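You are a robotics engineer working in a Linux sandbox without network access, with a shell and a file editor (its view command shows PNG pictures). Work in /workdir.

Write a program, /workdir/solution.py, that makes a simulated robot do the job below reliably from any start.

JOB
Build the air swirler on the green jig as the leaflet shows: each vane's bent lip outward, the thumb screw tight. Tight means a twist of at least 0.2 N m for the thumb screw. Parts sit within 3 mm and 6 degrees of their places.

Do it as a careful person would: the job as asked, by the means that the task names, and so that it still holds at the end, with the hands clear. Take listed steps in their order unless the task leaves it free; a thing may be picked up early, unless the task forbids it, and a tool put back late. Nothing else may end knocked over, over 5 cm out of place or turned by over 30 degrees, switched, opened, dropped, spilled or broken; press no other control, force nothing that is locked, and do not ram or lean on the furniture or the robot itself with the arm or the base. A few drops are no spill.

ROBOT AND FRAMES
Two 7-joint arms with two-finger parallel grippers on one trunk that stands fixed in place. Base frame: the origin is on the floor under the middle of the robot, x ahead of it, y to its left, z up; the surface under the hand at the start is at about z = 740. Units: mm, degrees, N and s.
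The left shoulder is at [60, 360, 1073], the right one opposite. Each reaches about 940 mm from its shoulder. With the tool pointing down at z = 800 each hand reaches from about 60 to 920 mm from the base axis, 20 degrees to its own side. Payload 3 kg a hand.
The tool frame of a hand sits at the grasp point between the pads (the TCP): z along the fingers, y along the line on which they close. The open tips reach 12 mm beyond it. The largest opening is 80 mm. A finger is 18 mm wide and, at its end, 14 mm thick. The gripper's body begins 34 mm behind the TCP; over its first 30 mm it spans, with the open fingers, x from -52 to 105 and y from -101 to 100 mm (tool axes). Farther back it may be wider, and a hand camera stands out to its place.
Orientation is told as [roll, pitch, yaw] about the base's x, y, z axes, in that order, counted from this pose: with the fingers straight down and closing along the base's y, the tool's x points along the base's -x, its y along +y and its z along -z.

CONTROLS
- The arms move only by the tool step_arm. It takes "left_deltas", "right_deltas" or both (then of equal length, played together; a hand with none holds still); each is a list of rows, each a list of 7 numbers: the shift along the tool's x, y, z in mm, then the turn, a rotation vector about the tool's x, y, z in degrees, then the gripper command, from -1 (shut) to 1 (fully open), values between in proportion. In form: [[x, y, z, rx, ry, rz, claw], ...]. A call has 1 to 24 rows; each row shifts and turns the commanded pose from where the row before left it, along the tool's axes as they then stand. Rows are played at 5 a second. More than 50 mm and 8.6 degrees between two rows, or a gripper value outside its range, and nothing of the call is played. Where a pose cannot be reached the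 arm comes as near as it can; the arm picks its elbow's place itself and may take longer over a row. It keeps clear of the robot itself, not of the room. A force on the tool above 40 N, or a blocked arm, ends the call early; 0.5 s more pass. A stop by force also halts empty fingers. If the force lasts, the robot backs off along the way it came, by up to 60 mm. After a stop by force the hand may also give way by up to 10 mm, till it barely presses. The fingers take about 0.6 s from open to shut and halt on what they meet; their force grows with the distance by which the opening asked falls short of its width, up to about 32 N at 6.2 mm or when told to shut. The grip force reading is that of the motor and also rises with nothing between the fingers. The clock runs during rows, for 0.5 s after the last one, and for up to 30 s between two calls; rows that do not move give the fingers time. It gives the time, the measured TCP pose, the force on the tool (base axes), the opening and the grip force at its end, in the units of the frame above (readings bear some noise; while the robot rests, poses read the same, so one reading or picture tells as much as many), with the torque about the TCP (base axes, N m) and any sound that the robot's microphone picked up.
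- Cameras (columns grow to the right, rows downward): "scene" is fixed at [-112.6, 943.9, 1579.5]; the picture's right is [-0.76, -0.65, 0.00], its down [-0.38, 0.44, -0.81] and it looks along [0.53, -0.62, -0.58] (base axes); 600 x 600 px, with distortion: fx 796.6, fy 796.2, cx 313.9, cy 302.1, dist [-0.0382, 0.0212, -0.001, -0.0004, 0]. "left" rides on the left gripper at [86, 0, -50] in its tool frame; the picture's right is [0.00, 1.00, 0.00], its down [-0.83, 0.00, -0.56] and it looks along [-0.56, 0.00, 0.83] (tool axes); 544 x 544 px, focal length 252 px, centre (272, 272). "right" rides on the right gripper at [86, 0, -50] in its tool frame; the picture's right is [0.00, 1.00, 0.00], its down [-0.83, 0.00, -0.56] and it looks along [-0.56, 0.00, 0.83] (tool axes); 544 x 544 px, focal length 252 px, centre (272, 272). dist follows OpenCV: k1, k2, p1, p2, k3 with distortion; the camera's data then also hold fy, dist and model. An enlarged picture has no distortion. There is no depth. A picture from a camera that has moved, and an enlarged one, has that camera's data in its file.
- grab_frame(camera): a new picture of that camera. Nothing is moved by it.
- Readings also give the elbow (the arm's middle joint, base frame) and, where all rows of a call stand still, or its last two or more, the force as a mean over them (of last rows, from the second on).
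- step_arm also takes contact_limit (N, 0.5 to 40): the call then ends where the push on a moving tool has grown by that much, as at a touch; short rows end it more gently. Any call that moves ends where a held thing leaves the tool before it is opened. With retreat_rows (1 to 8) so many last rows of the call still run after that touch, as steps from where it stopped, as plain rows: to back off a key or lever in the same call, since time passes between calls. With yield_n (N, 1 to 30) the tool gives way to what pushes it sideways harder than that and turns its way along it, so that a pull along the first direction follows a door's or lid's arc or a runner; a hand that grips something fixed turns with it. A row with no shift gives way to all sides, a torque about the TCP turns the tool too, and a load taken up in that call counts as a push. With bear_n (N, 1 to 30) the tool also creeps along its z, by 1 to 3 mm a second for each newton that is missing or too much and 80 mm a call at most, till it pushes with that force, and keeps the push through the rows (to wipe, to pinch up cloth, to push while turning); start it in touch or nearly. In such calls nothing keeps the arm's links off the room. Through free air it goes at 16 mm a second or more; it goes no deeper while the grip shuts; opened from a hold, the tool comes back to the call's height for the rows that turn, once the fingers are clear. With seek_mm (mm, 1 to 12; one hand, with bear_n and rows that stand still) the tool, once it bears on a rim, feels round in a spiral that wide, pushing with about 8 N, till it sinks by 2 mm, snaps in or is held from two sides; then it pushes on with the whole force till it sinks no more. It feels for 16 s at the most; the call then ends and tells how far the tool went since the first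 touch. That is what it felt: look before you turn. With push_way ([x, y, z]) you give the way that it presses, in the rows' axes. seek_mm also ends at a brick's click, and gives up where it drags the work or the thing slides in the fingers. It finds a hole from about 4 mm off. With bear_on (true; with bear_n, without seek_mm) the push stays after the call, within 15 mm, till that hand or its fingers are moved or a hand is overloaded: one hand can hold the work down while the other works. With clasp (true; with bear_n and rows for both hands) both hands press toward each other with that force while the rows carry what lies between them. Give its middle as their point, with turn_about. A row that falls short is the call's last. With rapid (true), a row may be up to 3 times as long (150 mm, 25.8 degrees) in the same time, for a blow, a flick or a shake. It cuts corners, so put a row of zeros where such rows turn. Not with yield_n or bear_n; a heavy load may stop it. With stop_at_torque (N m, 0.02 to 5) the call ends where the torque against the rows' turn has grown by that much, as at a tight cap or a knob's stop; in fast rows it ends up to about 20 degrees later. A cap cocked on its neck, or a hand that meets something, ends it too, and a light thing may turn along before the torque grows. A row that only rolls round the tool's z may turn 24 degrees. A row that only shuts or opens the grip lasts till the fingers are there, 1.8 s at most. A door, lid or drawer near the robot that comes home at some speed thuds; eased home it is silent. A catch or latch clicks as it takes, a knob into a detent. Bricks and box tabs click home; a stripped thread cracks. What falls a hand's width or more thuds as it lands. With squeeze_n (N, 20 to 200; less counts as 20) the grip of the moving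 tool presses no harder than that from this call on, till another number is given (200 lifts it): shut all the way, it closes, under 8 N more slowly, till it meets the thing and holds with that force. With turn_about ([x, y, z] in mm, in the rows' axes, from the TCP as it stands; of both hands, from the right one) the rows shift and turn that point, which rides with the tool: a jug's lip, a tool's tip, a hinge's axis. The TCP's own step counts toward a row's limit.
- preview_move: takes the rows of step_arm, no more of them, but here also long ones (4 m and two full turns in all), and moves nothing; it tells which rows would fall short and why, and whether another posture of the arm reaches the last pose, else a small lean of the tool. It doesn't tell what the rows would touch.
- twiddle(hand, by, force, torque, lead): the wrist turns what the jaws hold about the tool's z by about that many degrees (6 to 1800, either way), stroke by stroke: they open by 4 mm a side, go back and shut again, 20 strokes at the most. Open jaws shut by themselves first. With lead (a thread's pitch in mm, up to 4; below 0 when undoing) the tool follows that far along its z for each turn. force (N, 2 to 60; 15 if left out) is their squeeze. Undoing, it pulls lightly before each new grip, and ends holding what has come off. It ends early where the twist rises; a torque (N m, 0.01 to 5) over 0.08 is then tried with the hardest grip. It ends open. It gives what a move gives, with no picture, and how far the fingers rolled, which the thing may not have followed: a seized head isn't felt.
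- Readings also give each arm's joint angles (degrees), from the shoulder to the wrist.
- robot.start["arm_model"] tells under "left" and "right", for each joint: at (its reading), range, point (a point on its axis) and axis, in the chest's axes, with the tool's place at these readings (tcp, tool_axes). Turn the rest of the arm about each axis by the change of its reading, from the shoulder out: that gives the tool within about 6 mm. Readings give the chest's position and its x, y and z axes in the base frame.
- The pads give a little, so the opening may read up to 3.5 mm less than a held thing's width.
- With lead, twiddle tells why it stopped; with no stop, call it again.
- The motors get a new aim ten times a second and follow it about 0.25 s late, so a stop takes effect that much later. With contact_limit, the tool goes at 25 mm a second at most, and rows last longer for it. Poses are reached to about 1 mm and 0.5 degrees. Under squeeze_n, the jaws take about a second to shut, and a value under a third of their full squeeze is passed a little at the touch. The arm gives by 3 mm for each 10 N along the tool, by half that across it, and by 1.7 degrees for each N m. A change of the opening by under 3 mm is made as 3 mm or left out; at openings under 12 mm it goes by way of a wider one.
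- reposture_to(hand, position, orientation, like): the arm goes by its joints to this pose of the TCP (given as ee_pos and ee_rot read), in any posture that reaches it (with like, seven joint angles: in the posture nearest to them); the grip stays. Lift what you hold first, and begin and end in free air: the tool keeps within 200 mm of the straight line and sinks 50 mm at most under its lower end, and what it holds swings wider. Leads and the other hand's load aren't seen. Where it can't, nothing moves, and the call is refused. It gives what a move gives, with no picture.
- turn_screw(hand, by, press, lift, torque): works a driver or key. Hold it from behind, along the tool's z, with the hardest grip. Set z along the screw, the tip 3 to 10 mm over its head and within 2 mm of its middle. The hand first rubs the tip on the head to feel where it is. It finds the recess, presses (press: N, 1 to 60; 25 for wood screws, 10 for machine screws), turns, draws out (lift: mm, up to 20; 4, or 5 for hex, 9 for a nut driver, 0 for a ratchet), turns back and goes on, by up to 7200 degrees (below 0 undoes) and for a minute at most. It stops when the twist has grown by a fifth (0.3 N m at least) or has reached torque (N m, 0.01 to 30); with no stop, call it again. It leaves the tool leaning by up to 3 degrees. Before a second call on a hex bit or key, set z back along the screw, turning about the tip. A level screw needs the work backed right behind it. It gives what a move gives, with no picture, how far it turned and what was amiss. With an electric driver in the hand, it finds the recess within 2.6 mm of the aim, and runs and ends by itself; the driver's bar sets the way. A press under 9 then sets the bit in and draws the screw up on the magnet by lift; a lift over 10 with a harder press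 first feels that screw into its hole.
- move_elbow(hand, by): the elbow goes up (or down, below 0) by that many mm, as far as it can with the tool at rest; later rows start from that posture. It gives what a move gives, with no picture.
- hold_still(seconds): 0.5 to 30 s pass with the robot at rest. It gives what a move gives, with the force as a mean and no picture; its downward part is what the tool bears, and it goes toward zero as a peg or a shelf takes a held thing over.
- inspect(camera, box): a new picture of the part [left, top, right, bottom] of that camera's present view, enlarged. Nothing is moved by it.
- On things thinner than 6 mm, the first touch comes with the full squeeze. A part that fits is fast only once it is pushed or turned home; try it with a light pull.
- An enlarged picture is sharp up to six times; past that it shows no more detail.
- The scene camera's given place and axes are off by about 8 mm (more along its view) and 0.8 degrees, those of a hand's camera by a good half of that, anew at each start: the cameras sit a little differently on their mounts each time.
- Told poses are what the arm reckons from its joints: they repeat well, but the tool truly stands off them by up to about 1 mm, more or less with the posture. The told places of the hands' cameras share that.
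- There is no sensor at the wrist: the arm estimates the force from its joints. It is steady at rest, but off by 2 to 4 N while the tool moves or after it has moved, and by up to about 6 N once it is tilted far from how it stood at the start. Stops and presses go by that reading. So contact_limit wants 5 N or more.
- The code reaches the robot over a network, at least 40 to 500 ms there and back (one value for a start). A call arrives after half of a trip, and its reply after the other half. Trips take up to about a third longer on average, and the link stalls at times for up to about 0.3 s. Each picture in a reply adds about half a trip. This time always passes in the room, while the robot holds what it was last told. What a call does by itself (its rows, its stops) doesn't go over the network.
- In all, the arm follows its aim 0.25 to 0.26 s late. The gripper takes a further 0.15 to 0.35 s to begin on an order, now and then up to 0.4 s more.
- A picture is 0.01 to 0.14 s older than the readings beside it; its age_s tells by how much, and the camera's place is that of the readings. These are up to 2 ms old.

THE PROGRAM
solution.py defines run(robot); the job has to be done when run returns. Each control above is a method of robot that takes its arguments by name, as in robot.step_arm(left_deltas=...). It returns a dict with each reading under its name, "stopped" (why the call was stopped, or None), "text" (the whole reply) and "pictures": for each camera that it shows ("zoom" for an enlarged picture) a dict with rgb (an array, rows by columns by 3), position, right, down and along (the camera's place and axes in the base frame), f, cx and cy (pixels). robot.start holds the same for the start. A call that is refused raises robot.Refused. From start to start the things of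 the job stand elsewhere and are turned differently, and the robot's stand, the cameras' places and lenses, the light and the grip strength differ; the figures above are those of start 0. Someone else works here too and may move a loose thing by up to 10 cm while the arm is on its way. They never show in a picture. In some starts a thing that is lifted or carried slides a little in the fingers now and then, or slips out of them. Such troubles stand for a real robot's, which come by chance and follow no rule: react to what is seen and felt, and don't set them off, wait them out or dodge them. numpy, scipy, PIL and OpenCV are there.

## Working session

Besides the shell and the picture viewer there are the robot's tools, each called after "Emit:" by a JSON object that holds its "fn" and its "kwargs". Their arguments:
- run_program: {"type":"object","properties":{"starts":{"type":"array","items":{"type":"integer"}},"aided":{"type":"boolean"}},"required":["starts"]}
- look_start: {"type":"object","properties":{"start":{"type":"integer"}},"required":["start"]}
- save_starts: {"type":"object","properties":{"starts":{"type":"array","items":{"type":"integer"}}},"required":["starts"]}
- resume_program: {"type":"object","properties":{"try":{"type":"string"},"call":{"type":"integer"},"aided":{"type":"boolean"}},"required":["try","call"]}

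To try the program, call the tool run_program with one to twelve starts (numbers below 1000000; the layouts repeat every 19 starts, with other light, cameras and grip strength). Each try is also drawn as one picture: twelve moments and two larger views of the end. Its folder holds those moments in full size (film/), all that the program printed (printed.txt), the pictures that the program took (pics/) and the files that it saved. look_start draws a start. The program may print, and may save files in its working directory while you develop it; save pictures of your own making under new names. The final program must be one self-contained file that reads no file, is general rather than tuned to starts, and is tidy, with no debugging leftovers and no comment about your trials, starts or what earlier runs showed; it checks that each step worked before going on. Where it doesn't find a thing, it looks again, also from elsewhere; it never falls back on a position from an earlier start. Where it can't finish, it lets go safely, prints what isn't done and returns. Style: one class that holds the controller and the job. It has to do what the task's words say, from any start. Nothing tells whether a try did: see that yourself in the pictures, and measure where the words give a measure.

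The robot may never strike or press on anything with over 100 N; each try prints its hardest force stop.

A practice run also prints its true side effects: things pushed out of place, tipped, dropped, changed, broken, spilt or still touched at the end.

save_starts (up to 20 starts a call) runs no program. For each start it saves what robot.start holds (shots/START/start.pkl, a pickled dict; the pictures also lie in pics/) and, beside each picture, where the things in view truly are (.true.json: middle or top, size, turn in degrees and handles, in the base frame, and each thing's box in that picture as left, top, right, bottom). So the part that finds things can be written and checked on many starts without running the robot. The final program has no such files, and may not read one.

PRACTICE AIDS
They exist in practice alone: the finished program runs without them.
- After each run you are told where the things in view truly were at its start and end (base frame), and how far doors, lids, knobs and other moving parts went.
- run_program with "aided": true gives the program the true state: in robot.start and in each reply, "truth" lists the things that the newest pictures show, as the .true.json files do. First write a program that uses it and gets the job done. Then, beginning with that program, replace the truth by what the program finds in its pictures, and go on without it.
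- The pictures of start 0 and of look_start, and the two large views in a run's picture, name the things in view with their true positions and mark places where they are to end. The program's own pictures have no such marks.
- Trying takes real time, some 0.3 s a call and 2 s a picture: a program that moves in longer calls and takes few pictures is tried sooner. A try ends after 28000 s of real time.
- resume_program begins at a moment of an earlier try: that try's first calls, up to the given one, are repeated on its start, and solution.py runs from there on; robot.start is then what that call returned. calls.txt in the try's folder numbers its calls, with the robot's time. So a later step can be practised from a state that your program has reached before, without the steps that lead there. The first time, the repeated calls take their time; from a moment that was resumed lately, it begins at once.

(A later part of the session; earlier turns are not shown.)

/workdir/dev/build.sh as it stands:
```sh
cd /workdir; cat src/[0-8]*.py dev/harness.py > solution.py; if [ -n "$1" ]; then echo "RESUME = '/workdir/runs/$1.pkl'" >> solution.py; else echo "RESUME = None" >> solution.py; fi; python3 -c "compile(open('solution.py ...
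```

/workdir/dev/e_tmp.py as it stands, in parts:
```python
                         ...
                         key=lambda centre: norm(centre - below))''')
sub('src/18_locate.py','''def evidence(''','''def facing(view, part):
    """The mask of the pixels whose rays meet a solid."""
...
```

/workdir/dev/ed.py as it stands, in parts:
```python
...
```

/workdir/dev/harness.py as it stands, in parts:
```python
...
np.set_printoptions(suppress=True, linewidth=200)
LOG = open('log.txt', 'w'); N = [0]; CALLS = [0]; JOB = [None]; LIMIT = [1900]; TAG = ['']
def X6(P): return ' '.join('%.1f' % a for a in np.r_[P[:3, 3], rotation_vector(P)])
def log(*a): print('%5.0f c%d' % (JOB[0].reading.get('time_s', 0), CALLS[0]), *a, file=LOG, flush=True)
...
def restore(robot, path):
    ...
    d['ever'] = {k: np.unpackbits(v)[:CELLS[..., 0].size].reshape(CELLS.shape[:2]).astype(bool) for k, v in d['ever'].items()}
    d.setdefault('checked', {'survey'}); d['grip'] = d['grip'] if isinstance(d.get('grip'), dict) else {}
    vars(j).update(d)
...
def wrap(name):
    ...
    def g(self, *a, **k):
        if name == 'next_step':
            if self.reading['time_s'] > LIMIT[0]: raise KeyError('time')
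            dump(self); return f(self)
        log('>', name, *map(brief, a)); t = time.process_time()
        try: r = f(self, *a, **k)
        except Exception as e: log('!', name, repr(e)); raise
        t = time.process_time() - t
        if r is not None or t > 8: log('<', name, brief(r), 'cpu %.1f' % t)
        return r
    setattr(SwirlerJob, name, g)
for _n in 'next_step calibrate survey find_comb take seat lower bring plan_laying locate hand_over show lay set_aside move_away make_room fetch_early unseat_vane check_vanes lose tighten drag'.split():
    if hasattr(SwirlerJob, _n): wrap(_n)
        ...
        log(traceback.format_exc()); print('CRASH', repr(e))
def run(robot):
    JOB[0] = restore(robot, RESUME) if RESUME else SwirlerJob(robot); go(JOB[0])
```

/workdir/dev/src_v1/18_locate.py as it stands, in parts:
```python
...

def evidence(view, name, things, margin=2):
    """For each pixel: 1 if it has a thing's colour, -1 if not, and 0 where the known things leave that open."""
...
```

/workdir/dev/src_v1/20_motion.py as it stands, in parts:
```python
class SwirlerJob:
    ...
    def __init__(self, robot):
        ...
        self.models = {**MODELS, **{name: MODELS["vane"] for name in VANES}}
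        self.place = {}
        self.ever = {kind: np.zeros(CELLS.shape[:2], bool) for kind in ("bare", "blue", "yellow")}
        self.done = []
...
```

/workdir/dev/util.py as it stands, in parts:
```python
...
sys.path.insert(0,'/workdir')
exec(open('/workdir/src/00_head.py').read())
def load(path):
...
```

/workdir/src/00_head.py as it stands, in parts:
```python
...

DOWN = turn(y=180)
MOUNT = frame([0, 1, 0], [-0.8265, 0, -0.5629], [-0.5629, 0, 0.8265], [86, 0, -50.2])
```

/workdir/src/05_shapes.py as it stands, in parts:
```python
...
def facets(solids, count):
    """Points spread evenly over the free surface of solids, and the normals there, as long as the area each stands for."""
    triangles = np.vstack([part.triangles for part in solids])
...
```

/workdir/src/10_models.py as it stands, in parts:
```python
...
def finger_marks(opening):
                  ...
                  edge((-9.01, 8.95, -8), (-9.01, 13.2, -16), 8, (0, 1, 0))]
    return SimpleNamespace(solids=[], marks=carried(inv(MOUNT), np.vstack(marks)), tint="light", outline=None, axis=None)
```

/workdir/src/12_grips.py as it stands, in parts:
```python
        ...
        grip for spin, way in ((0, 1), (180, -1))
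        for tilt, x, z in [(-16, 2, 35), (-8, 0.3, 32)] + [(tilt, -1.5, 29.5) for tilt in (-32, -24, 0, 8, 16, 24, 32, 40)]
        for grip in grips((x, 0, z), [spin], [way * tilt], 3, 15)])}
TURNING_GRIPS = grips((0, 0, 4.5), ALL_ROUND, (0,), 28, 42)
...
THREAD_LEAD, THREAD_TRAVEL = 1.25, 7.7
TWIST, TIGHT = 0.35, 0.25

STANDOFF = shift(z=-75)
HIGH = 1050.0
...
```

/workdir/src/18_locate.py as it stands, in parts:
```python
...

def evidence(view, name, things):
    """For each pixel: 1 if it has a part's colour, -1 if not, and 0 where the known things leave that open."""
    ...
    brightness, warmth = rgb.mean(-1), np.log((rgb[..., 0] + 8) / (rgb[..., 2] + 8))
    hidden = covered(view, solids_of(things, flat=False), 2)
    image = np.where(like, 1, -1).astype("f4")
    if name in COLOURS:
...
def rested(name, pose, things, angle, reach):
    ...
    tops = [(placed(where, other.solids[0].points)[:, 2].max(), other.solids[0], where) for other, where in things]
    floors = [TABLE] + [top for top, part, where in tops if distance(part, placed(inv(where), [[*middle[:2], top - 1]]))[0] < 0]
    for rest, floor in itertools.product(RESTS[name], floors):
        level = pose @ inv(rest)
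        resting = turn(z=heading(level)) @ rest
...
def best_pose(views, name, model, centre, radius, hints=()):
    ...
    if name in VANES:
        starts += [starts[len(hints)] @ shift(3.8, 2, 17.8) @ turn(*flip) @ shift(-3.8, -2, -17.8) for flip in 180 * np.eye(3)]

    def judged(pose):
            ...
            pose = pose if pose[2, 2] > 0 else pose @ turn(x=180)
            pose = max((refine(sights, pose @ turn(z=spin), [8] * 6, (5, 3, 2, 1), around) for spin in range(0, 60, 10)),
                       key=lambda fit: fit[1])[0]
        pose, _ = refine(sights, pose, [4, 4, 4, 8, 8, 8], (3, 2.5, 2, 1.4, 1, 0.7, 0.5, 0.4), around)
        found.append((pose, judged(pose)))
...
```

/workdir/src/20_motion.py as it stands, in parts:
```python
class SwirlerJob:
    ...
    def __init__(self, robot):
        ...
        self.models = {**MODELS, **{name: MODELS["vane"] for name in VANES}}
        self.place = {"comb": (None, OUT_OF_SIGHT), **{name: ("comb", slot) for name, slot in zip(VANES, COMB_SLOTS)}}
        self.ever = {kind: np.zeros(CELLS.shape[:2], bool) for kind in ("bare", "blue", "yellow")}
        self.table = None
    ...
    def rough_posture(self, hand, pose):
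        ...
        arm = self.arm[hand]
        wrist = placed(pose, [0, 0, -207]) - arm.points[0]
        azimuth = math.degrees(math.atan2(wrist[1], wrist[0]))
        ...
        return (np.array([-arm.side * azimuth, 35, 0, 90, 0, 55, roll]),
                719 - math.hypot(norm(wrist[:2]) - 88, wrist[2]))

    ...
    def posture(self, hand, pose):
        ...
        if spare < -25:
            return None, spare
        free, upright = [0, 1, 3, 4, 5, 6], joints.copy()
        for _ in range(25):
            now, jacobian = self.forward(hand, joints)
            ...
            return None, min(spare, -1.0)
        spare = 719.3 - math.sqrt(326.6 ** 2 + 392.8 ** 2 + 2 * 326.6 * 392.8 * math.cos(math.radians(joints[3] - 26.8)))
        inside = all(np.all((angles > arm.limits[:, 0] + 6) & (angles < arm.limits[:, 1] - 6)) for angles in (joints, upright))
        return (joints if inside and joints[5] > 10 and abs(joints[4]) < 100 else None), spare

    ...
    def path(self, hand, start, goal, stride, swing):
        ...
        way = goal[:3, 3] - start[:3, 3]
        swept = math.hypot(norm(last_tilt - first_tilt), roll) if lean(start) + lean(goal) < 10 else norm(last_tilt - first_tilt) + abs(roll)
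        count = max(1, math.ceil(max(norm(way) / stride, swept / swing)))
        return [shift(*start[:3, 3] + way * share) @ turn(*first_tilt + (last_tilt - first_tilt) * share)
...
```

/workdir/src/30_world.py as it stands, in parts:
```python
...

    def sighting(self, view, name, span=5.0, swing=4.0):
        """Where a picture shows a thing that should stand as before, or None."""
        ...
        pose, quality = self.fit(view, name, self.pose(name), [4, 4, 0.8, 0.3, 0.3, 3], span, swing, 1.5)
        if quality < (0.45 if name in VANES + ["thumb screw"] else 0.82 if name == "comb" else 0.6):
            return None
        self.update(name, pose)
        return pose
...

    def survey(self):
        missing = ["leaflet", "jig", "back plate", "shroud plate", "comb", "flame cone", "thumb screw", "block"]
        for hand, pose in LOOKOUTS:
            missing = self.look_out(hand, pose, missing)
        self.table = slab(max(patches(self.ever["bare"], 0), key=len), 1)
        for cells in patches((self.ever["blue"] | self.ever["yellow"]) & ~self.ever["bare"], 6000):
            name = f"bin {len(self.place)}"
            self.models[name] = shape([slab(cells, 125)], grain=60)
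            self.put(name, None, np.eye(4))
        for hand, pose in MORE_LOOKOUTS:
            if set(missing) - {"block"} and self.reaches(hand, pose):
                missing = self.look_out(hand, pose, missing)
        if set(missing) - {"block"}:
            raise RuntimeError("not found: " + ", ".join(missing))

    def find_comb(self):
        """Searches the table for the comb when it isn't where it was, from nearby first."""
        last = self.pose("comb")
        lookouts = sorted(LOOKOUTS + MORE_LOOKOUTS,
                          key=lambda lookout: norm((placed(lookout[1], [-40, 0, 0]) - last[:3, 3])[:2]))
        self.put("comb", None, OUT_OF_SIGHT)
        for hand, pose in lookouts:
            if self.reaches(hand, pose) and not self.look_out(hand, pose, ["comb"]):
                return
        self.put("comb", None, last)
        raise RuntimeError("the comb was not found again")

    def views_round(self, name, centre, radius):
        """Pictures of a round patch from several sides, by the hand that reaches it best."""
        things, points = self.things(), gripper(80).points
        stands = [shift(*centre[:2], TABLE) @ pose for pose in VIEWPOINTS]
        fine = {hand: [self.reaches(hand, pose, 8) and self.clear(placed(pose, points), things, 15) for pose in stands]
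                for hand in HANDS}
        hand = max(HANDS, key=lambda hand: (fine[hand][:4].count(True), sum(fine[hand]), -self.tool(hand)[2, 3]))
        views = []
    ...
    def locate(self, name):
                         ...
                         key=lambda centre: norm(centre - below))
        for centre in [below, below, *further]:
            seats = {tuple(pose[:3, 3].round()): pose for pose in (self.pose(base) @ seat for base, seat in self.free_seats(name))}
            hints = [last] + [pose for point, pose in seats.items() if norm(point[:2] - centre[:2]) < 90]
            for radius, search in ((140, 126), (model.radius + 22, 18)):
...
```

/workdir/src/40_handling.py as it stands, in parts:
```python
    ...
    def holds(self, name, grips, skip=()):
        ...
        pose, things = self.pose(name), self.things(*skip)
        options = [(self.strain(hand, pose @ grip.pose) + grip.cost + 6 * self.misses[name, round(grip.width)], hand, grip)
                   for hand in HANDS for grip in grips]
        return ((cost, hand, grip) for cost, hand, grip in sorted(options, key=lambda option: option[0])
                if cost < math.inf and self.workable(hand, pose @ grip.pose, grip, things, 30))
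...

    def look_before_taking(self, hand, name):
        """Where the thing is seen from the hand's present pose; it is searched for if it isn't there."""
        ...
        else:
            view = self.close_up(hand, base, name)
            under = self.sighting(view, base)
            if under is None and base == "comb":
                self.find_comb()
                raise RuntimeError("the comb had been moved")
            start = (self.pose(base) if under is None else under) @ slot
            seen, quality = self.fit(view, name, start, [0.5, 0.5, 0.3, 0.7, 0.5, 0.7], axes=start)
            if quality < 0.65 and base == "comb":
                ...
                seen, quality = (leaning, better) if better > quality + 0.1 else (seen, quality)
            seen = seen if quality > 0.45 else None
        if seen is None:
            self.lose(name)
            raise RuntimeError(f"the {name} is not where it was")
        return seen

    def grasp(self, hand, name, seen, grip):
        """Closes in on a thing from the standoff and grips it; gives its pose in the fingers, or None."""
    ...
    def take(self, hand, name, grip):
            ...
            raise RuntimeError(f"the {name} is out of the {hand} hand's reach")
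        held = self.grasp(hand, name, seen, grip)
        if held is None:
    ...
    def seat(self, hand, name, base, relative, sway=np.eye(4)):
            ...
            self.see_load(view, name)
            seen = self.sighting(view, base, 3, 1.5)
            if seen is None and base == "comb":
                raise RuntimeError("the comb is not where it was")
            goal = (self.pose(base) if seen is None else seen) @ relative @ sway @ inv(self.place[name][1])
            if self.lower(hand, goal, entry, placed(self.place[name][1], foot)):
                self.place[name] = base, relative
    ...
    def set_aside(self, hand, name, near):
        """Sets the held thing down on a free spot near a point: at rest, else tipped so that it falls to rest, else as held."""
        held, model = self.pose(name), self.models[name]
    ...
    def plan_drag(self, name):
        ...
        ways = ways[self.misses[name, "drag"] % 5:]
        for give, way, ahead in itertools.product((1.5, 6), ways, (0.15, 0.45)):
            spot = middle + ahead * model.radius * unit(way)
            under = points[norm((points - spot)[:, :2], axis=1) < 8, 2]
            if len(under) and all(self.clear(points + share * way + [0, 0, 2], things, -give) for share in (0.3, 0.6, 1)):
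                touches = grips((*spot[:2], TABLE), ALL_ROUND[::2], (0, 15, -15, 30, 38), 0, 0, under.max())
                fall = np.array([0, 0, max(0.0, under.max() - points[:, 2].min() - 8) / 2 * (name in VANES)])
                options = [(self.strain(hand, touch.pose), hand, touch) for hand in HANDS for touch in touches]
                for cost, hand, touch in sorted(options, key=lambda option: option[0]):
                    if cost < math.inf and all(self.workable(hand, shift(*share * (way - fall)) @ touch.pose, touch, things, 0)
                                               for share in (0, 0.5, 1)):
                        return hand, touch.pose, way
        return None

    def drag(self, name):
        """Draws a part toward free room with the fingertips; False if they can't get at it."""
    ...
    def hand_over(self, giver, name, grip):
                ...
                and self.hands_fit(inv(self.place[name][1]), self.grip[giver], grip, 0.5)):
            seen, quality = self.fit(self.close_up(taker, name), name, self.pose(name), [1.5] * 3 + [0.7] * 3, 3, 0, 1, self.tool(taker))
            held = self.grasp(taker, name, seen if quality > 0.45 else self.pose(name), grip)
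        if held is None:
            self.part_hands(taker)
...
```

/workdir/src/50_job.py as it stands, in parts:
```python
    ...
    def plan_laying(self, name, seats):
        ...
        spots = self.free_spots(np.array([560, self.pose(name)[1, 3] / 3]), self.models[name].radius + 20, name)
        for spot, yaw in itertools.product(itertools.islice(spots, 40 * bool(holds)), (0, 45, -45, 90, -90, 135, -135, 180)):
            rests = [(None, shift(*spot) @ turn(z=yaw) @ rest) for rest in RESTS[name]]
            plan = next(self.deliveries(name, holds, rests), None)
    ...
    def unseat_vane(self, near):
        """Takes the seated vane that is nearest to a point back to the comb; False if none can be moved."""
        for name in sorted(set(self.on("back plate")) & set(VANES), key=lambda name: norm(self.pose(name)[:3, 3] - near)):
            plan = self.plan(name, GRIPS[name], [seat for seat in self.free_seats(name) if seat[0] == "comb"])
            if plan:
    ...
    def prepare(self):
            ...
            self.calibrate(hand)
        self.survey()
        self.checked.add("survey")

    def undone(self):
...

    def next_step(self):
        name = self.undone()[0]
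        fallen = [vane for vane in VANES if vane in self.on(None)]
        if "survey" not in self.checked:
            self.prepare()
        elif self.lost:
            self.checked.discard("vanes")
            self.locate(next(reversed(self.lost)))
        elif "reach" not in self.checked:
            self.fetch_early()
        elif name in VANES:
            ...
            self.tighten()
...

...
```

```bash
cd /workdir/dev; cat > e1.py <<'EOF'
from ed import *
sub('src/18_locate.py','def evidence(view, name, things):','def evidence(view, name, things, margin=2):')
sub('src/18_locate.py','hidden = covered(view, solids_of(things, flat=False), 2)\n    image','hidden = covered(view, solids_of(things, flat=False), margin)\n    image')
EOF
python3 e1.py; cd ..; grep -E "^ +[0-9]+ c" runs/027_start83/log.txt | grep -v -E "offset|fit v" | cut -c1-190 | head -90
```

```text
 1051 c503 > locate vane 4
 1070 c513   best v129 vane 4 q0.55 [722.8  10.9 781.5] 728.7 -1.5 769.1 -36.0 -7.8 50.7
 1089 c521   best v133 vane 4 q0.71 [721.1  12.3 784.7] 728.7 1.6 771.8 -32.9 -14.2 53.7
 1089 c521 < locate None cpu 17.2
 1089 c521 > bring vane 4
 1089 c521 > plan_laying vane 4 [13]
 1089 c521 < bring False cpu 0.1
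 1089 c521 > make_room vane 4
 1089 c521 > drag vane 4
 1100 c522   shut left 0.0
 1106 c524   eased [724.5  11.9 811.4] F [0.71 1.03 5.54] open 0.0
 1109 c525   call step_arm stopped in row 8 (left hand): the force on the tool changed by as much as was asked; the c | 
 1109 c525   eased [725.9  11.9 808.9] F [ 1.8 -1.7  5.7] open 0.0
 1113 c526   call step_arm None | 
 1116 c527 < drag True cpu 0.1
 1116 c527 > lose vane 4
 1116 c527 > locate vane 4
 1129 c536   best v137 vane 4 q0.73 [721.   12.9 784.5] 729.3 1.9 772.3 -35.7 -14.5 56.6
 1149 c544   best v141 vane 4 q0.82 [721.9  12.7 783.1] 730.2 1.9 770.8 -35.2 -14.8 56.7
 1149 c544 < locate None cpu 15.9
 1149 c544 > bring vane 4
 1149 c544 > plan_laying vane 4 [13]
 1149 c544 < bring False cpu 0.1
 1149 c544 > make_room vane 4
 1149 c544 > drag vane 4
 1158 c545   shut left 0.0
 1165 c547   eased [726.1  13.5 813.9] F [-1.52  0.35  3.59] open 0.0
 1168 c548   call step_arm stopped in row 12 (left hand): the force on the tool changed by as much as was asked; the  | 
 1168 c548   eased [727.2  12.7 808. ] F [-0.3  0.   4.9] open 0.0
 1173 c549   call step_arm None | 
 1175 c550 < drag True cpu 0.1
 1175 c550 > lose vane 4
 1175 c550 > locate vane 4
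 1188 c559   best v145 vane 4 q0.73 [721.6  12.8 783.6] 730.0 2.1 771.2 -34.9 -15.1 56.9
 1208 c567   best v149 vane 4 q0.78 [722.2  12.8 782.9] 730.7 2.2 770.5 -34.7 -15.4 57.1
 1208 c567 < locate None cpu 15.8
 1208 c567 > bring vane 4
 1208 c567 > plan_laying vane 4 [13]
 1208 c567 < bring False cpu 0.1
 1208 c567 > make_room vane 4
 1208 c567 > drag vane 4
 1218 c568   shut left 0.0
 1224 c570   eased [725.9  11.2 809.8] F [-1.62 -1.1   2.04] open 0.0
 1226 c571   call step_arm stopped in row 8 (left hand): the force on the tool changed by as much as was asked; the c | 
 1226 c571   eased [727.4  10.5 806.4] F [ 0.7 -0.7  4.6] open 0.0
 1231 c572   call step_arm None | 
 1233 c573 < drag True cpu 0.1
 1233 c573 > lose vane 4
 1233 c573 > locate vane 4
 1247 c582   best v153 vane 4 q0.48 [726.3  13.8 782.8] 714.7 0.4 787.9 102.8 114.4 87.8
 1267 c590   best v157 vane 4 q0.40 [721.1  12.  783.1] 731.5 7.1 768.7 -17.8 -31.6 55.3
 1286 c598   best v161 vane 4 q0.36 [721.3  15.4 785.3] 723.2 32.9 779.6 59.6 34.3 -85.2
 1306 c606   best v165 vane 4 q0.81 [722.2  12.8 783.2] 730.8 2.3 770.8 -34.6 -15.9 57.3
 1306 c606 < locate None cpu 32.4
 1306 c606 > bring vane 4
 1306 c606 > plan_laying vane 4 [13]
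 1306 c606 < bring False cpu 0.1
 1306 c606 > make_room vane 4
 1306 c606 > drag vane 4
 1316 c607   shut left 0.0
 1322 c609   eased [726.9  15.1 812.7] F [-2.48 -0.28  2.46] open 0.0
 1325 c610   call step_arm stopped in row 10 (left hand): the force on the tool changed by as much as was asked; the  | 
 1325 c610   eased [728.3  15.2 808.1] F [ 0.5 -1.7  4.5] open 0.0
 1330 c611   call step_arm None | 
 1332 c612 < drag True cpu 0.1
 1332 c612 > lose vane 4
 1332 c612 > locate vane 4
 1345 c621   best v169 vane 4 q0.64 [737.4  11.5 764.9] 752.3 0.9 767.5 -74.1 -58.7 45.3
 1367 c629   best v173 vane 4 q0.70 [737.6  11.4 764.9] 752.4 0.7 767.4 -74.4 -57.8 45.8
 1367 c629 < locate None cpu 19.6
 1367 c629 > bring vane 4
 1367 c629 > plan_laying vane 4 [13]
 1367 c629 < bring False cpu 0.2
 1367 c629 > make_room vane 4
 1367 c629 > drag vane 4
 1378 c630   shut left 0.0
 1385 c632   eased [745.6  22.  784.8] F [-1.45  0.49  3.03] open 0.0
 1388 c633   call step_arm stopped in row 7 (left hand): the force on the tool changed by as much as was asked; the c | 
 1388 c633   eased [746.4  22.  782.6] F [-1.2  1.3  4.9] open 0.0
 1392 c634   call step_arm None | 
 1394 c635 < drag True cpu 0.5
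 1394 c635 > lose vane 4
 1394 c635 > locate vane 4
 1407 c644   best v177 vane 4 q0.71 [747.7  19.  765.4] 764.4 11.7 767.9 -68.3 -67.2 54.4
 1428 c652   best v181 vane 4 q0.71 [747.7  19.  765.2] 764.4 11.6 767.6 -68.3 -66.4 54.6
 1428 c652 < locate None cpu 19.1
 1428 c652 > bring vane 4
 1428 c652 > take right vane 4 grip<6 -10 6 h144 l90>
 1458 c660   eased [758.7  17.6 779.3] F [-1.03  0.94 -1.88] open 44.9
 1462 c661   call step_arm stopped in row 11 (right hand): the force on the tool changed by as much as was asked; the | 
```

```bash
cd /workdir; awk 'length>120{print FILENAME":"FNR": "length}' src/*.py; cat src/[0-8]*.py > /tmp/all.py; python3 - <<'EOF'
import ast,re,collections
s=open('/tmp/all.py').read(); t=ast.parse(s)
names=[]
for n in t.body:
    if isinstance(n,ast.FunctionDef): names.append(n.name)
    elif isinstance(n,ast.ClassDef): names+=[m.name for m in n.body if isinstance(m,ast.FunctionDef)]
    elif isinstance(n,ast.Assign): names+=[x.id for a in n.targets for x in ast.walk(a) if isinstance(x,ast.Name)]
    elif isinstance(n,(ast.Import,ast.ImportFrom)): names+=[a.asname or a.name for a in n.names]
use=collections.Counter([x.id for x in ast.walk(t) if isinstance(x,ast.Name) and isinstance(x.ctx,ast.Load)]+[x.attr for x in ast.walk(t) if isinstance(x,ast.Attribute)])
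print([n for n in names if use[n]==0])
for f in ast.walk(t):
    if isinstance(f,ast.FunctionDef):
        st={x.id for x in ast.walk(f) if isinstance(x,ast.Name) and isinstance(x.ctx,ast.Store)}|{a.arg for a in f.args.args}
        ld={x.id for x in ast.walk(f) if isinstance(x,ast.Name) and isinstance(x.ctx,ast.Load)}
        if st-ld-{'_','self'}: print(f.name,st-ld-{'_','self'})
EOF
```

```text
src/05_shapes.py:89: 123
src/10_models.py:85: 121
src/12_grips.py:41: 123
src/15_vision.py:3: 125
src/18_locate.py:173: 128
src/18_locate.py:190: 127
src/18_locate.py:203: 121
src/20_motion.py:81: 121
src/20_motion.py:82: 127
src/20_motion.py:122: 141
src/30_world.py:197: 131
src/40_handling.py:80: 123
src/40_handling.py:260: 128
src/40_handling.py:298: 122
src/40_handling.py:303: 127
src/40_handling.py:386: 137
src/50_job.py:40: 125
src/50_job.py:121: 122
['__init__', 'build']
grasp {'name'}
```

```bash
cd /workdir/runs; for s in 83 99; do grep -E "^ +[0-9]+ c" 026_start$s/log.txt | grep -E "comb" | grep -v "> seat" | head -12 | cut -c1-150; echo; done; cat 026_start*/log.txt | grep -E "fit v[0-9]+ comb" | sed -E 's/.* q([0-9.]+) .*/\1/' | sort | uniq -c | awk '{printf "%s:%s ",$2,$1}'
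```

```text
   56 c37   fit v21 comb q0.56 d 1.5 2.6 -0.0 0.0 0.0 -3.2 <661 -258 740 h109 l0>
   56 c37   fit v21 comb q0.66 d 0.0 1.7 -0.0 -0.0 -0.0 -0.0 <659 -258 740 h109 l0>
   56 c37   fit v21 comb q0.93 d -0.1 -1.7 0.0 0.0 0.0 -0.0 <659 -258 740 h-71 l0>
  124 c71   fit v30 comb q0.42 d 8.5 2.4 0.4 -0.1 0.1 1.0 <664 -265 740 h-70 l0>
  124 c71 > find_comb
  134 c76   fit v32 comb q0.89 d 0.8 1.5 0.4 0.0 -0.0 -3.6 <662 -264 740 h109 l0>
  134 c76   fit v32 comb q0.95 d -0.0 0.0 0.4 0.0 -0.0 0.0 <662 -264 740 h109 l0>
  134 c76   fit v32 comb q1.00 d 0.0 -0.0 0.4 -0.0 0.1 0.0 <662 -264 740 h-71 l0>
  134 c76 ! take RuntimeError('the comb had been moved')
  134 c76 SETBACK the comb had been moved
  147 c80   fit v33 comb q0.99 d 2.1 -0.4 0.0 -0.0 -0.0 0.2 <663 -266 740 h-71 l0>
  184 c98   fit v36 comb q1.00 d 0.0 -0.1 0.4 -0.2 0.0 -0.1 <663 -266 740 h-71 l0>

   48 c31   fit v16 comb q0.48 d -21.4 3.8 0.1 0.0 -0.0 -1.7 <705 -157 740 h81 l0>
   48 c31   fit v16 comb q0.75 d -0.0 -1.7 -0.1 0.0 0.0 1.1 <707 -157 740 h82 l0>
   48 c31   fit v16 comb q0.97 d 0.1 1.8 -0.1 -0.0 -0.0 1.1 <707 -157 740 h-98 l0>
  122 c68   fit v27 comb q0.73 d 0.1 0.9 0.5 -0.1 -0.0 -0.0 <708 -157 741 h-98 l0>
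  122 c68 > find_comb
  133 c73   fit v29 comb q0.51 d 1.2 1.1 0.4 -0.1 -0.0 -0.6 <709 -157 740 h82 l0>
  133 c73   fit v29 comb q0.49 d 0.0 0.0 0.2 -0.1 -0.0 -0.0 <709 -157 740 h82 l0>
  133 c73   fit v29 comb q0.54 d 0.0 -0.1 0.4 0.1 0.0 -0.1 <709 -157 740 h-98 l0>
  138 c76   fit v31 comb q0.91 d -2.2 -0.7 0.0 -0.0 0.0 -0.7 <708 -156 740 h82 l0>
  138 c76   fit v31 comb q0.98 d -0.0 0.0 -0.0 -0.0 0.0 0.0 <708 -156 740 h82 l0>
  138 c76   fit v31 comb q1.00 d 0.0 0.0 -0.0 0.0 -0.0 0.0 <708 -156 740 h-98 l0>
  138 c76 ! take RuntimeError('the comb had been moved')

0.31:1 0.39:1 0.41:1 0.42:1 0.43:2 0.45:1 0.47:1 0.48:2 0.49:4 0.50:4 0.51:3 0.52:2 0.53:1 0.54:1 0.56:3 0.66:2 0.72:2 0.73:2 0.74:1 0.75:3 0.78:2 0.80:1 0.84:2 0.85:1 0.86:1 0.87:2 0.88:1 0.89:1 0.90:1 0.91:3 0.92:4 0.93:1 0.94:1 0.95:5 0.96:6 0.97:6 0.98:9 0.99:24 1.00:94 
```

```bash
cd /workdir/dev; cat > e1.py <<'EOF'
from ed import *
sub('src/05_shapes.py','"""Points spread evenly over the free surface of solids, and the normals there, as long as the area each stands for."""','"""Points spread evenly over the free surface of solids, and their normals, each as long as its share of area."""')
sub('src/10_models.py','''    return SimpleNamespace(solids=[], marks=carried(inv(MOUNT), np.vstack(marks)), tint="light", outline=None, axis=None)''','''    marks = carried(inv(MOUNT), np.vstack(marks))
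    return SimpleNamespace(solids=[], marks=marks, tint="light", outline=None, axis=None)''')
sub('src/12_grips.py','''        for tilt, x, z in [(-16, 2, 35), (-8, 0.3, 32)] + [(tilt, -1.5, 29.5) for tilt in (-32, -24, 0, 8, 16, 24, 32, 40)]
''','''        for tilts, x, z in (((-16,), 2, 35), ((-8,), 0.3, 32), ((-32, -24, 0, 8, 16, 24, 32, 40), -1.5, 29.5))
''')
sub('src/12_grips.py','for grip in grips((x, 0, z), [spin], [way * tilt], 3, 15)])}','for grip in grips((x, 0, z), [spin], np.multiply(way, tilts), 3, 15)])}')
import re,glob
for f in sorted(glob.glob('/workdir/src/*.py')):
    s=open(f).read()
    s=re.sub(r'^# -{60,} (.*)$',lambda m:'# '+'-'*68+' '+m[1],s,flags=re.M); open(f,'w').write(s)
sub('src/18_locate.py','''    floors = [TABLE] + [top for top, part, where in tops if distance(part, placed(inv(where), [[*middle[:2], top - 1]]))[0] < 0]
''','''    floors = [TABLE] + [top for top, part, where in tops
                        if distance(part, placed(inv(where), [[*middle[:2], top - 1]]))[0] < 0]
''')
sub('src/18_locate.py','''        starts += [starts[len(hints)] @ shift(3.8, 2, 17.8) @ turn(*flip) @ shift(-3.8, -2, -17.8) for flip in 180 * np.eye(3)]
''','''        middle = shift(3.8, 2, 17.8)
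        starts += [starts[len(hints)] @ middle @ turn(*flip) @ inv(middle) for flip in 180 * np.eye(3)]
''')
sub('src/18_locate.py','''            pose = max((refine(sights, pose @ turn(z=spin), [8] * 6, (5, 3, 2, 1), around) for spin in range(0, 60, 10)),
                       key=lambda fit: fit[1])[0]
''','''            spun = [refine(sights, pose @ turn(z=spin), [8] * 6, (5, 3, 2, 1), around) for spin in range(0, 60, 10)]
            pose, _ = max(spun, key=lambda fit: fit[1])
''')
sub('src/20_motion.py','''        spare = 719.3 - math.sqrt(326.6 ** 2 + 392.8 ** 2 + 2 * 326.6 * 392.8 * math.cos(math.radians(joints[3] - 26.8)))
        inside = all(np.all((angles > arm.limits[:, 0] + 6) & (angles < arm.limits[:, 1] - 6)) for angles in (joints, upright))
''','''        bend = math.radians(joints[3] - STRAIGHT_ELBOW)
        spare = UPPER_ARM + FOREARM - math.hypot(UPPER_ARM + FOREARM * math.cos(bend), FOREARM * math.sin(bend))
        inside = np.all(([joints, upright] > arm.limits[:, 0] + 6) & ([joints, upright] < arm.limits[:, 1] - 6))
''')
sub('src/20_motion.py','''        wrist = placed(pose, [0, 0, -207]) - arm.points[0]''','''        wrist = placed(pose, [0, 0, -WRIST_TO_TOOL]) - arm.points[0]''')
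sub('src/20_motion.py','''                719 - math.hypot(norm(wrist[:2]) - 88, wrist[2]))''','''                UPPER_ARM + FOREARM - math.hypot(norm(wrist[:2]) - WRIST_OFFSET, wrist[2]))''')
sub('src/00_head.py','''DOWN = turn(y=180)
''','''UPPER_ARM, FOREARM, WRIST_OFFSET, WRIST_TO_TOOL, STRAIGHT_ELBOW = 326.6, 392.7, 88.0, 207.0, 26.8
DOWN = turn(y=180)
''')
sub('src/20_motion.py','''        swept = math.hypot(norm(last_tilt - first_tilt), roll) if lean(start) + lean(goal) < 10 else norm(last_tilt - first_tilt) + abs(roll)
''','''        tilt = norm(last_tilt - first_tilt)
        swept = math.hypot(tilt, roll) if lean(start) + lean(goal) < 10 else tilt + abs(roll)
''')
sub('src/30_world.py','''        for centre in [below, below, *further]:
            seats = {tuple(pose[:3, 3].round()): pose for pose in (self.pose(base) @ seat for base, seat in self.free_seats(name))}
''','''        seats = [self.pose(base) @ seat for base, seat in self.free_seats(name)]
        seats = {tuple(pose[:3, 3].round()): pose for pose in seats}
        for centre in [below, below, *further]:
''')
sub('src/40_handling.py','''        options = [(self.strain(hand, pose @ grip.pose) + grip.cost + 6 * self.misses[name, round(grip.width)], hand, grip)
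                   for hand in HANDS for grip in grips]
''','''        costs = [grip.cost + 6 * self.misses[name, round(grip.width)] for grip in grips]
        options = [(cost + self.strain(hand, pose @ grip.pose), hand, grip)
                   for hand in HANDS for grip, cost in zip(grips, costs)]
''')
sub('src/40_handling.py','"""Sets the held thing down on a free spot near a point: at rest, else tipped so that it falls to rest, else as held."""','"""Sets the held thing down on a free spot near a point: at rest, else tipped toward rest, else as held."""')
cut('src/40_handling.py','        for give, way, ahead in itertools.product((1.5, 6)','        return None\n\n    def drag','''        for give, way, ahead in itertools.product((1.5, 6), ways, (0.15, 0.45)):
            spot = middle + ahead * model.radius * unit(way)
            under = points[norm((points - spot)[:, :2], axis=1) < 8, 2]
            free = all(self.clear(points + share * way + [0, 0, 2], things, -give) for share in (0.3, 0.6, 1))
            if not len(under) or not free:
                continue
            touches = grips((*spot[:2], TABLE), ALL_ROUND[::2], (0, 15, -15, 30, 38), 0, 0, under.max())
            fall = np.array([0, 0, max(0.0, under.max() - points[:, 2].min() - 8) / 2 * (name in VANES)])
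            options = [(self.strain(hand, touch.pose), hand, touch) for hand in HANDS for touch in touches]
            for cost, hand, touch in sorted(options, key=lambda option: option[0]):
                stroke = [shift(*share * (way - fall)) @ touch.pose for share in (0, 0.5, 1)]
                if cost < math.inf and all(self.workable(hand, pose, touch, things, 0) for pose in stroke):
                    return hand, touch.pose, way
''')
sub('src/40_handling.py','''            seen, quality = self.fit(self.close_up(taker, name), name, self.pose(name), [1.5] * 3 + [0.7] * 3, 3, 0, 1, self.tool(taker))
''','''            seen, quality = self.fit(self.close_up(taker, name), name, self.pose(name), [1.5] * 3 + [0.7] * 3,
                                     span=3, step=1, plane=self.tool(taker))
''')
sub('src/40_handling.py','def grasp(self, hand, name, seen, grip):','def grasp(self, hand, seen, grip):')
sub('src/40_handling.py','self.grasp(hand, name, seen, grip)','self.grasp(hand, seen, grip)')
sub('src/40_handling.py','self.grasp(taker, name, seen','self.grasp(taker, seen')
sub('src/50_job.py','''        for spot, yaw in itertools.product(itertools.islice(spots, 40 * bool(holds)), (0, 45, -45, 90, -90, 135, -135, 180)):
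''','''        yaws = (0, 45, -45, 90, -90, 135, -135, 180)
        for spot, yaw in itertools.product(itertools.islice(spots, 40 * bool(holds)), yaws):
''')
sub('src/50_job.py','''        for name in sorted(set(self.on("back plate")) & set(VANES), key=lambda name: norm(self.pose(name)[:3, 3] - near)):
''','''        seated = [name for name in self.on("back plate") if name in VANES]
        for name in sorted(seated, key=lambda name: norm(self.pose(name)[:3, 3] - near)):
''')
# doubts
sub('src/30_world.py','''        if quality < (0.45 if name in VANES + ["thumb screw"] else 0.82 if name == "comb" else 0.6):
            return None
''','''        if not self.convincing(name, quality):
            return None
''')
sub('src/30_world.py','''    def sighting(self''','''    def convincing(self, name, quality):
        """Whether a fit shows a thing; less is asked if it has been missed repeatedly, as some views are poor."""
        least = 0.45 if name in VANES + ["thumb screw"] else 0.82 if name == "comb" else 0.6
        return quality > least - 0.12 * np.clip(self.misses[name] - 1, 0, 2)

    def sighting(self''')
sub('src/40_handling.py','''            view = self.close_up(hand, base, name)
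            under = self.sighting(view, base)
            if under is None and base == "comb":
                self.find_comb()
                raise RuntimeError("the comb had been moved")
            start = (self.pose(base) if under is None else under) @ slot
''','''            view = self.close_up(hand, base, name)
            start = self.see_base(view, base, 5, 4) @ slot
''')
sub('src/40_handling.py','''            seen = seen if quality > 0.45 else None
        if seen is None:
            self.lose(name)
''','''            seen = seen if self.convincing(name, quality) else None
        if seen is None:
            self.misses[name] += 1
            self.lose(name)
''')
sub('src/40_handling.py','''    def look_before_taking(''','''    def see_base(self, view, base, span, swing):
        """Where a picture shows a thing that has seats; the comb, which stands loose, must be seen."""
        seen = self.sighting(view, base, span, swing)
        if seen is None and base == "comb":
            self.misses[base] += 1
            self.checked.discard(base)
            raise RuntimeError("the comb is not where it was")
        return self.pose(base) if seen is None else seen

    def look_before_taking(''')
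sub('src/40_handling.py','''            seen = self.sighting(view, base, 3, 1.5)
            if seen is None and base == "comb":
                raise RuntimeError("the comb is not where it was")
            goal = (self.pose(base) if seen is None else seen) @ relative @ sway @ inv(self.place[name][1])
''','''            goal = self.see_base(view, base, 3, 1.5) @ relative @ sway @ inv(self.place[name][1])
''')
cut('src/30_world.py','    def survey(self):','    def views_round','''    def survey(self):
        """Finds the table's extent and what stands on it; a part that doesn't show is left to the closer search."""
        missing = ["leaflet", "jig", "back plate", "shroud plate", "comb", "flame cone", "thumb screw", "block"]
        self.place = {"comb": (None, OUT_OF_SIGHT), **{name: ("comb", slot) for name, slot in zip(VANES, COMB_SLOTS)}}
        for hand, pose in LOOKOUTS:
            missing = self.look_out(hand, pose, missing)
        self.table = slab(max(patches(self.ever["bare"], 0), key=len), 1)
        for cells in patches((self.ever["blue"] | self.ever["yellow"]) & ~self.ever["bare"], 6000):
            name = f"bin {len(self.place)}"
            self.models[name] = shape([slab(cells, 125)], grain=60)
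            self.put(name, None, np.eye(4))
        for hand, pose in MORE_LOOKOUTS:
            if set(missing) - {"block"} and self.reaches(hand, pose):
                missing = self.look_out(hand, pose, missing)
        if "jig" in missing:
            raise RuntimeError("the jig was not found")
        self.lost = {name: self.pose("jig") for name in missing if name in SEATS}
        self.checked |= {"survey", "comb"} - set(missing)

    def find_comb(self):
        """Searches the table for the comb when it isn't where it was, from nearby first."""
        last = self.pose("comb")
        lookouts = sorted(LOOKOUTS + MORE_LOOKOUTS,
                          key=lambda lookout: norm((placed(lookout[1], [-40, 0, 0]) - last[:3, 3])[:2]))
        self.put("comb", None, OUT_OF_SIGHT)
        for hand, pose in lookouts:
            if self.reaches(hand, pose) and not self.look_out(hand, pose, ["comb"]):
                self.checked.add("comb")
                return
        self.put("comb", None, last)
        self.misses["comb"] += 1
        raise RuntimeError("the comb was not found")

''')
sub('src/20_motion.py','''        self.place = {"comb": (None, OUT_OF_SIGHT), **{name: ("comb", slot) for name, slot in zip(VANES, COMB_SLOTS)}}
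''','''        self.place = {}
''')
sub('src/30_world.py','was not found again")','was not found")')
sub('src/50_job.py','''        self.survey()
        self.checked.add("survey")
''','''        self.survey()
''')
cut('src/50_job.py','    def next_step(self):',None,'''    def next_step(self):
        """Does the one thing that comes next, given what is known."""
        name = self.undone()[0]
        fallen = [vane for vane in VANES if vane in self.on(None)]
        if "survey" not in self.checked:
            self.prepare()
        elif "comb" not in self.checked:
            self.find_comb()
        elif self.lost:
            if set(self.lost) - set(VANES):
                self.checked.discard("vanes")
            self.locate(next(reversed(self.lost)))
        elif "reach" not in self.checked:
            self.fetch_early()
        elif name in VANES:
            self.checked.discard("vanes")
            if fallen and not any(self.bring(vane) for vane in fallen):
                self.make_room(fallen[0])
            elif not fallen and not self.move_comb_vane():
                raise RuntimeError("no hand can bring a vane to its slot")
        elif name == "shroud plate" and "vanes" not in self.checked:
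            self.check_vanes()
        elif name == "tightening":
            self.tighten()
        elif not self.bring(name):
            self.make_room(name)

    def attempt(self, *actions):
        """Carries out actions in turn; gives the trouble that cut them short, or None."""
        try:
            for action in actions:
                action()
        except Exception as trouble:
            return str(trouble) or repr(trouble)
        return None

    def build(self):
        """Works step by step, and takes up the work anew after each setback for as long as that gets it further."""
        trouble, setbacks, fewest = None, collections.Counter(), math.inf
        for _ in range(MOST_STEPS):
            if len(self.undone()) < fewest:
                setbacks, fewest = collections.Counter(), len(self.undone())
            if not fewest or setbacks[trouble] >= MOST_REPEATS:
                break
            trouble = self.attempt(*[self.clear_hands] * bool(trouble), self.next_step)
            setbacks[trouble] += bool(trouble)
        for action in (self.clear_hands, *[functools.partial(self.park, hand) for hand in HANDS]):
            hindrance = self.attempt(action)
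            if hindrance:
                print("While clearing the hands:", hindrance)
        if self.undone():
            print(f"Not done: {', '.join(self.undone())} ({trouble or 'no progress'})")
''')
sub('src/12_grips.py','''TWIST, TIGHT = 0.35, 0.25
''','''TWIST, TIGHT = 0.35, 0.25
MOST_STEPS, MOST_REPEATS = 200, 8
''')
open('/workdir/src/90_run.txt','w').write('''

def run(robot):
    SwirlerJob(robot).build()
''')
sub('dev/harness.py',"raise KeyError('time')","raise Halt('time')",0)
sub('dev/harness.py',"def X6(P)","class Halt(BaseException): pass\ndef X6(P)")
sub('dev/harness.py',"    except Exception as e:\n        log(traceback","    except BaseException as e:\n        log(traceback")
sub('dev/harness.py',"            dump(self); return f(self)\n","""            dump(self)
            try: return f(self)
            except Exception as e:
                log('SETBACK', e if isinstance(e, RuntimeError) else traceback.format_exc())
                if not isinstance(e, RuntimeError): print('ODD', repr(e))
                raise
""")
sub('dev/harness.py',"d.setdefault('checked', {'survey'});","d['checked'] |= {'comb'} if path < '/workdir/runs/028' else set();")
sub('dev/harness.py'," lose tighten drag'"," lose tighten drag clear_hands'")
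open('/workdir/dev/final.sh','w').write('cd /workdir; cat src/[0-8]*.py src/90_run.txt > solution.py; python3 -c "import solution"; rm -rf __pycache__; awk \'length>120{print FNR": "length}\' solution.py\n')
EOF
python3 e1.py; cd ..; sh dev/final.sh; wc solution.py; sh dev/build.sh 026_start77/s112
```

```text
  1955  12389 103263 solution.py
```

Emit:
{"fn": "resume_program", "kwargs": {"try": "026_start77", "call": 112}}

```text
start 77: the program ran to its end; ended at 941 s after 298 calls; force stops 0; side effects: none; picture: runs/028_start77/film.png
truly, at the start (base frame, mm): back plate middle [687.0, 299.0, 773.0], turned -76.0 degrees; swirl vane middle [548.0, -4.0, 769.0], turned -36.0 degrees; swirl vane middle [527.0, -33.0, 769.0], turned -36.0 degrees; swirl vane middle [506.0, -62.0, 769.0], turned -36.0 degrees; swirl vane middle [485.0, -91.0, 769.0], turned -36.0 degrees; swirl vane middle [464.0, -121.0, 769.0], turned -36.0 degrees; swirl vane middle [443.0, -150.0, 769.0], turned -36.0 degrees; shroud plate middle [702.0, 492.0, 747.0], turned -121.0 degrees; flame cone middle [761.0, -223.0, 750.0], turned 27.0 degrees; thumb screw middle [676.0, -84.0, 754.0], turned -96.0 degrees; screw block middle [720.0, -150.0, 754.0], turned -90.0 degrees; vane comb middle [491.0, -77.0, 745.0], turned -126.0 degrees
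truly, at the end (base frame, mm): back plate middle [650.0, 120.0, 785.0], turned -89.0 degrees; swirl vane middle [691.0, 117.0, 781.0], turned 42.0 degrees; swirl vane middle [609.0, 123.0, 781.0], turned -138.0 degrees; swirl vane middle [668.0, 83.0, 781.0], turned -19.0 degrees; swirl vane middle [627.0, 86.0, 781.0], turned -79.0 degrees; swirl vane middle [673.0, 153.0, 781.0], turned 101.0 degrees; swirl vane middle [632.0, 157.0, 781.0], turned 161.0 degrees; shroud plate middle [650.0, 119.0, 806.0], turned -150.0 degrees; flame cone middle [650.0, 120.0, 824.0], turned 102.0 degrees; thumb screw middle [650.0, 120.0, 826.0], turned 55.0 degrees; parts bin middle [940.0, -350.0, 800.0], turned -94.0 degrees; screw block middle [720.0, -150.0, 754.0], turned -90.0 degrees; parts bin middle [940.0, 590.0, 800.0], turned -87.0 degrees
END 940.6
```

```bash
cd /workdir; sh dev/build.sh; sed -i 's/LIMIT = \[1900\]/LIMIT = [2600]/' dev/harness.py solution.py
```

```text
(no output)
```

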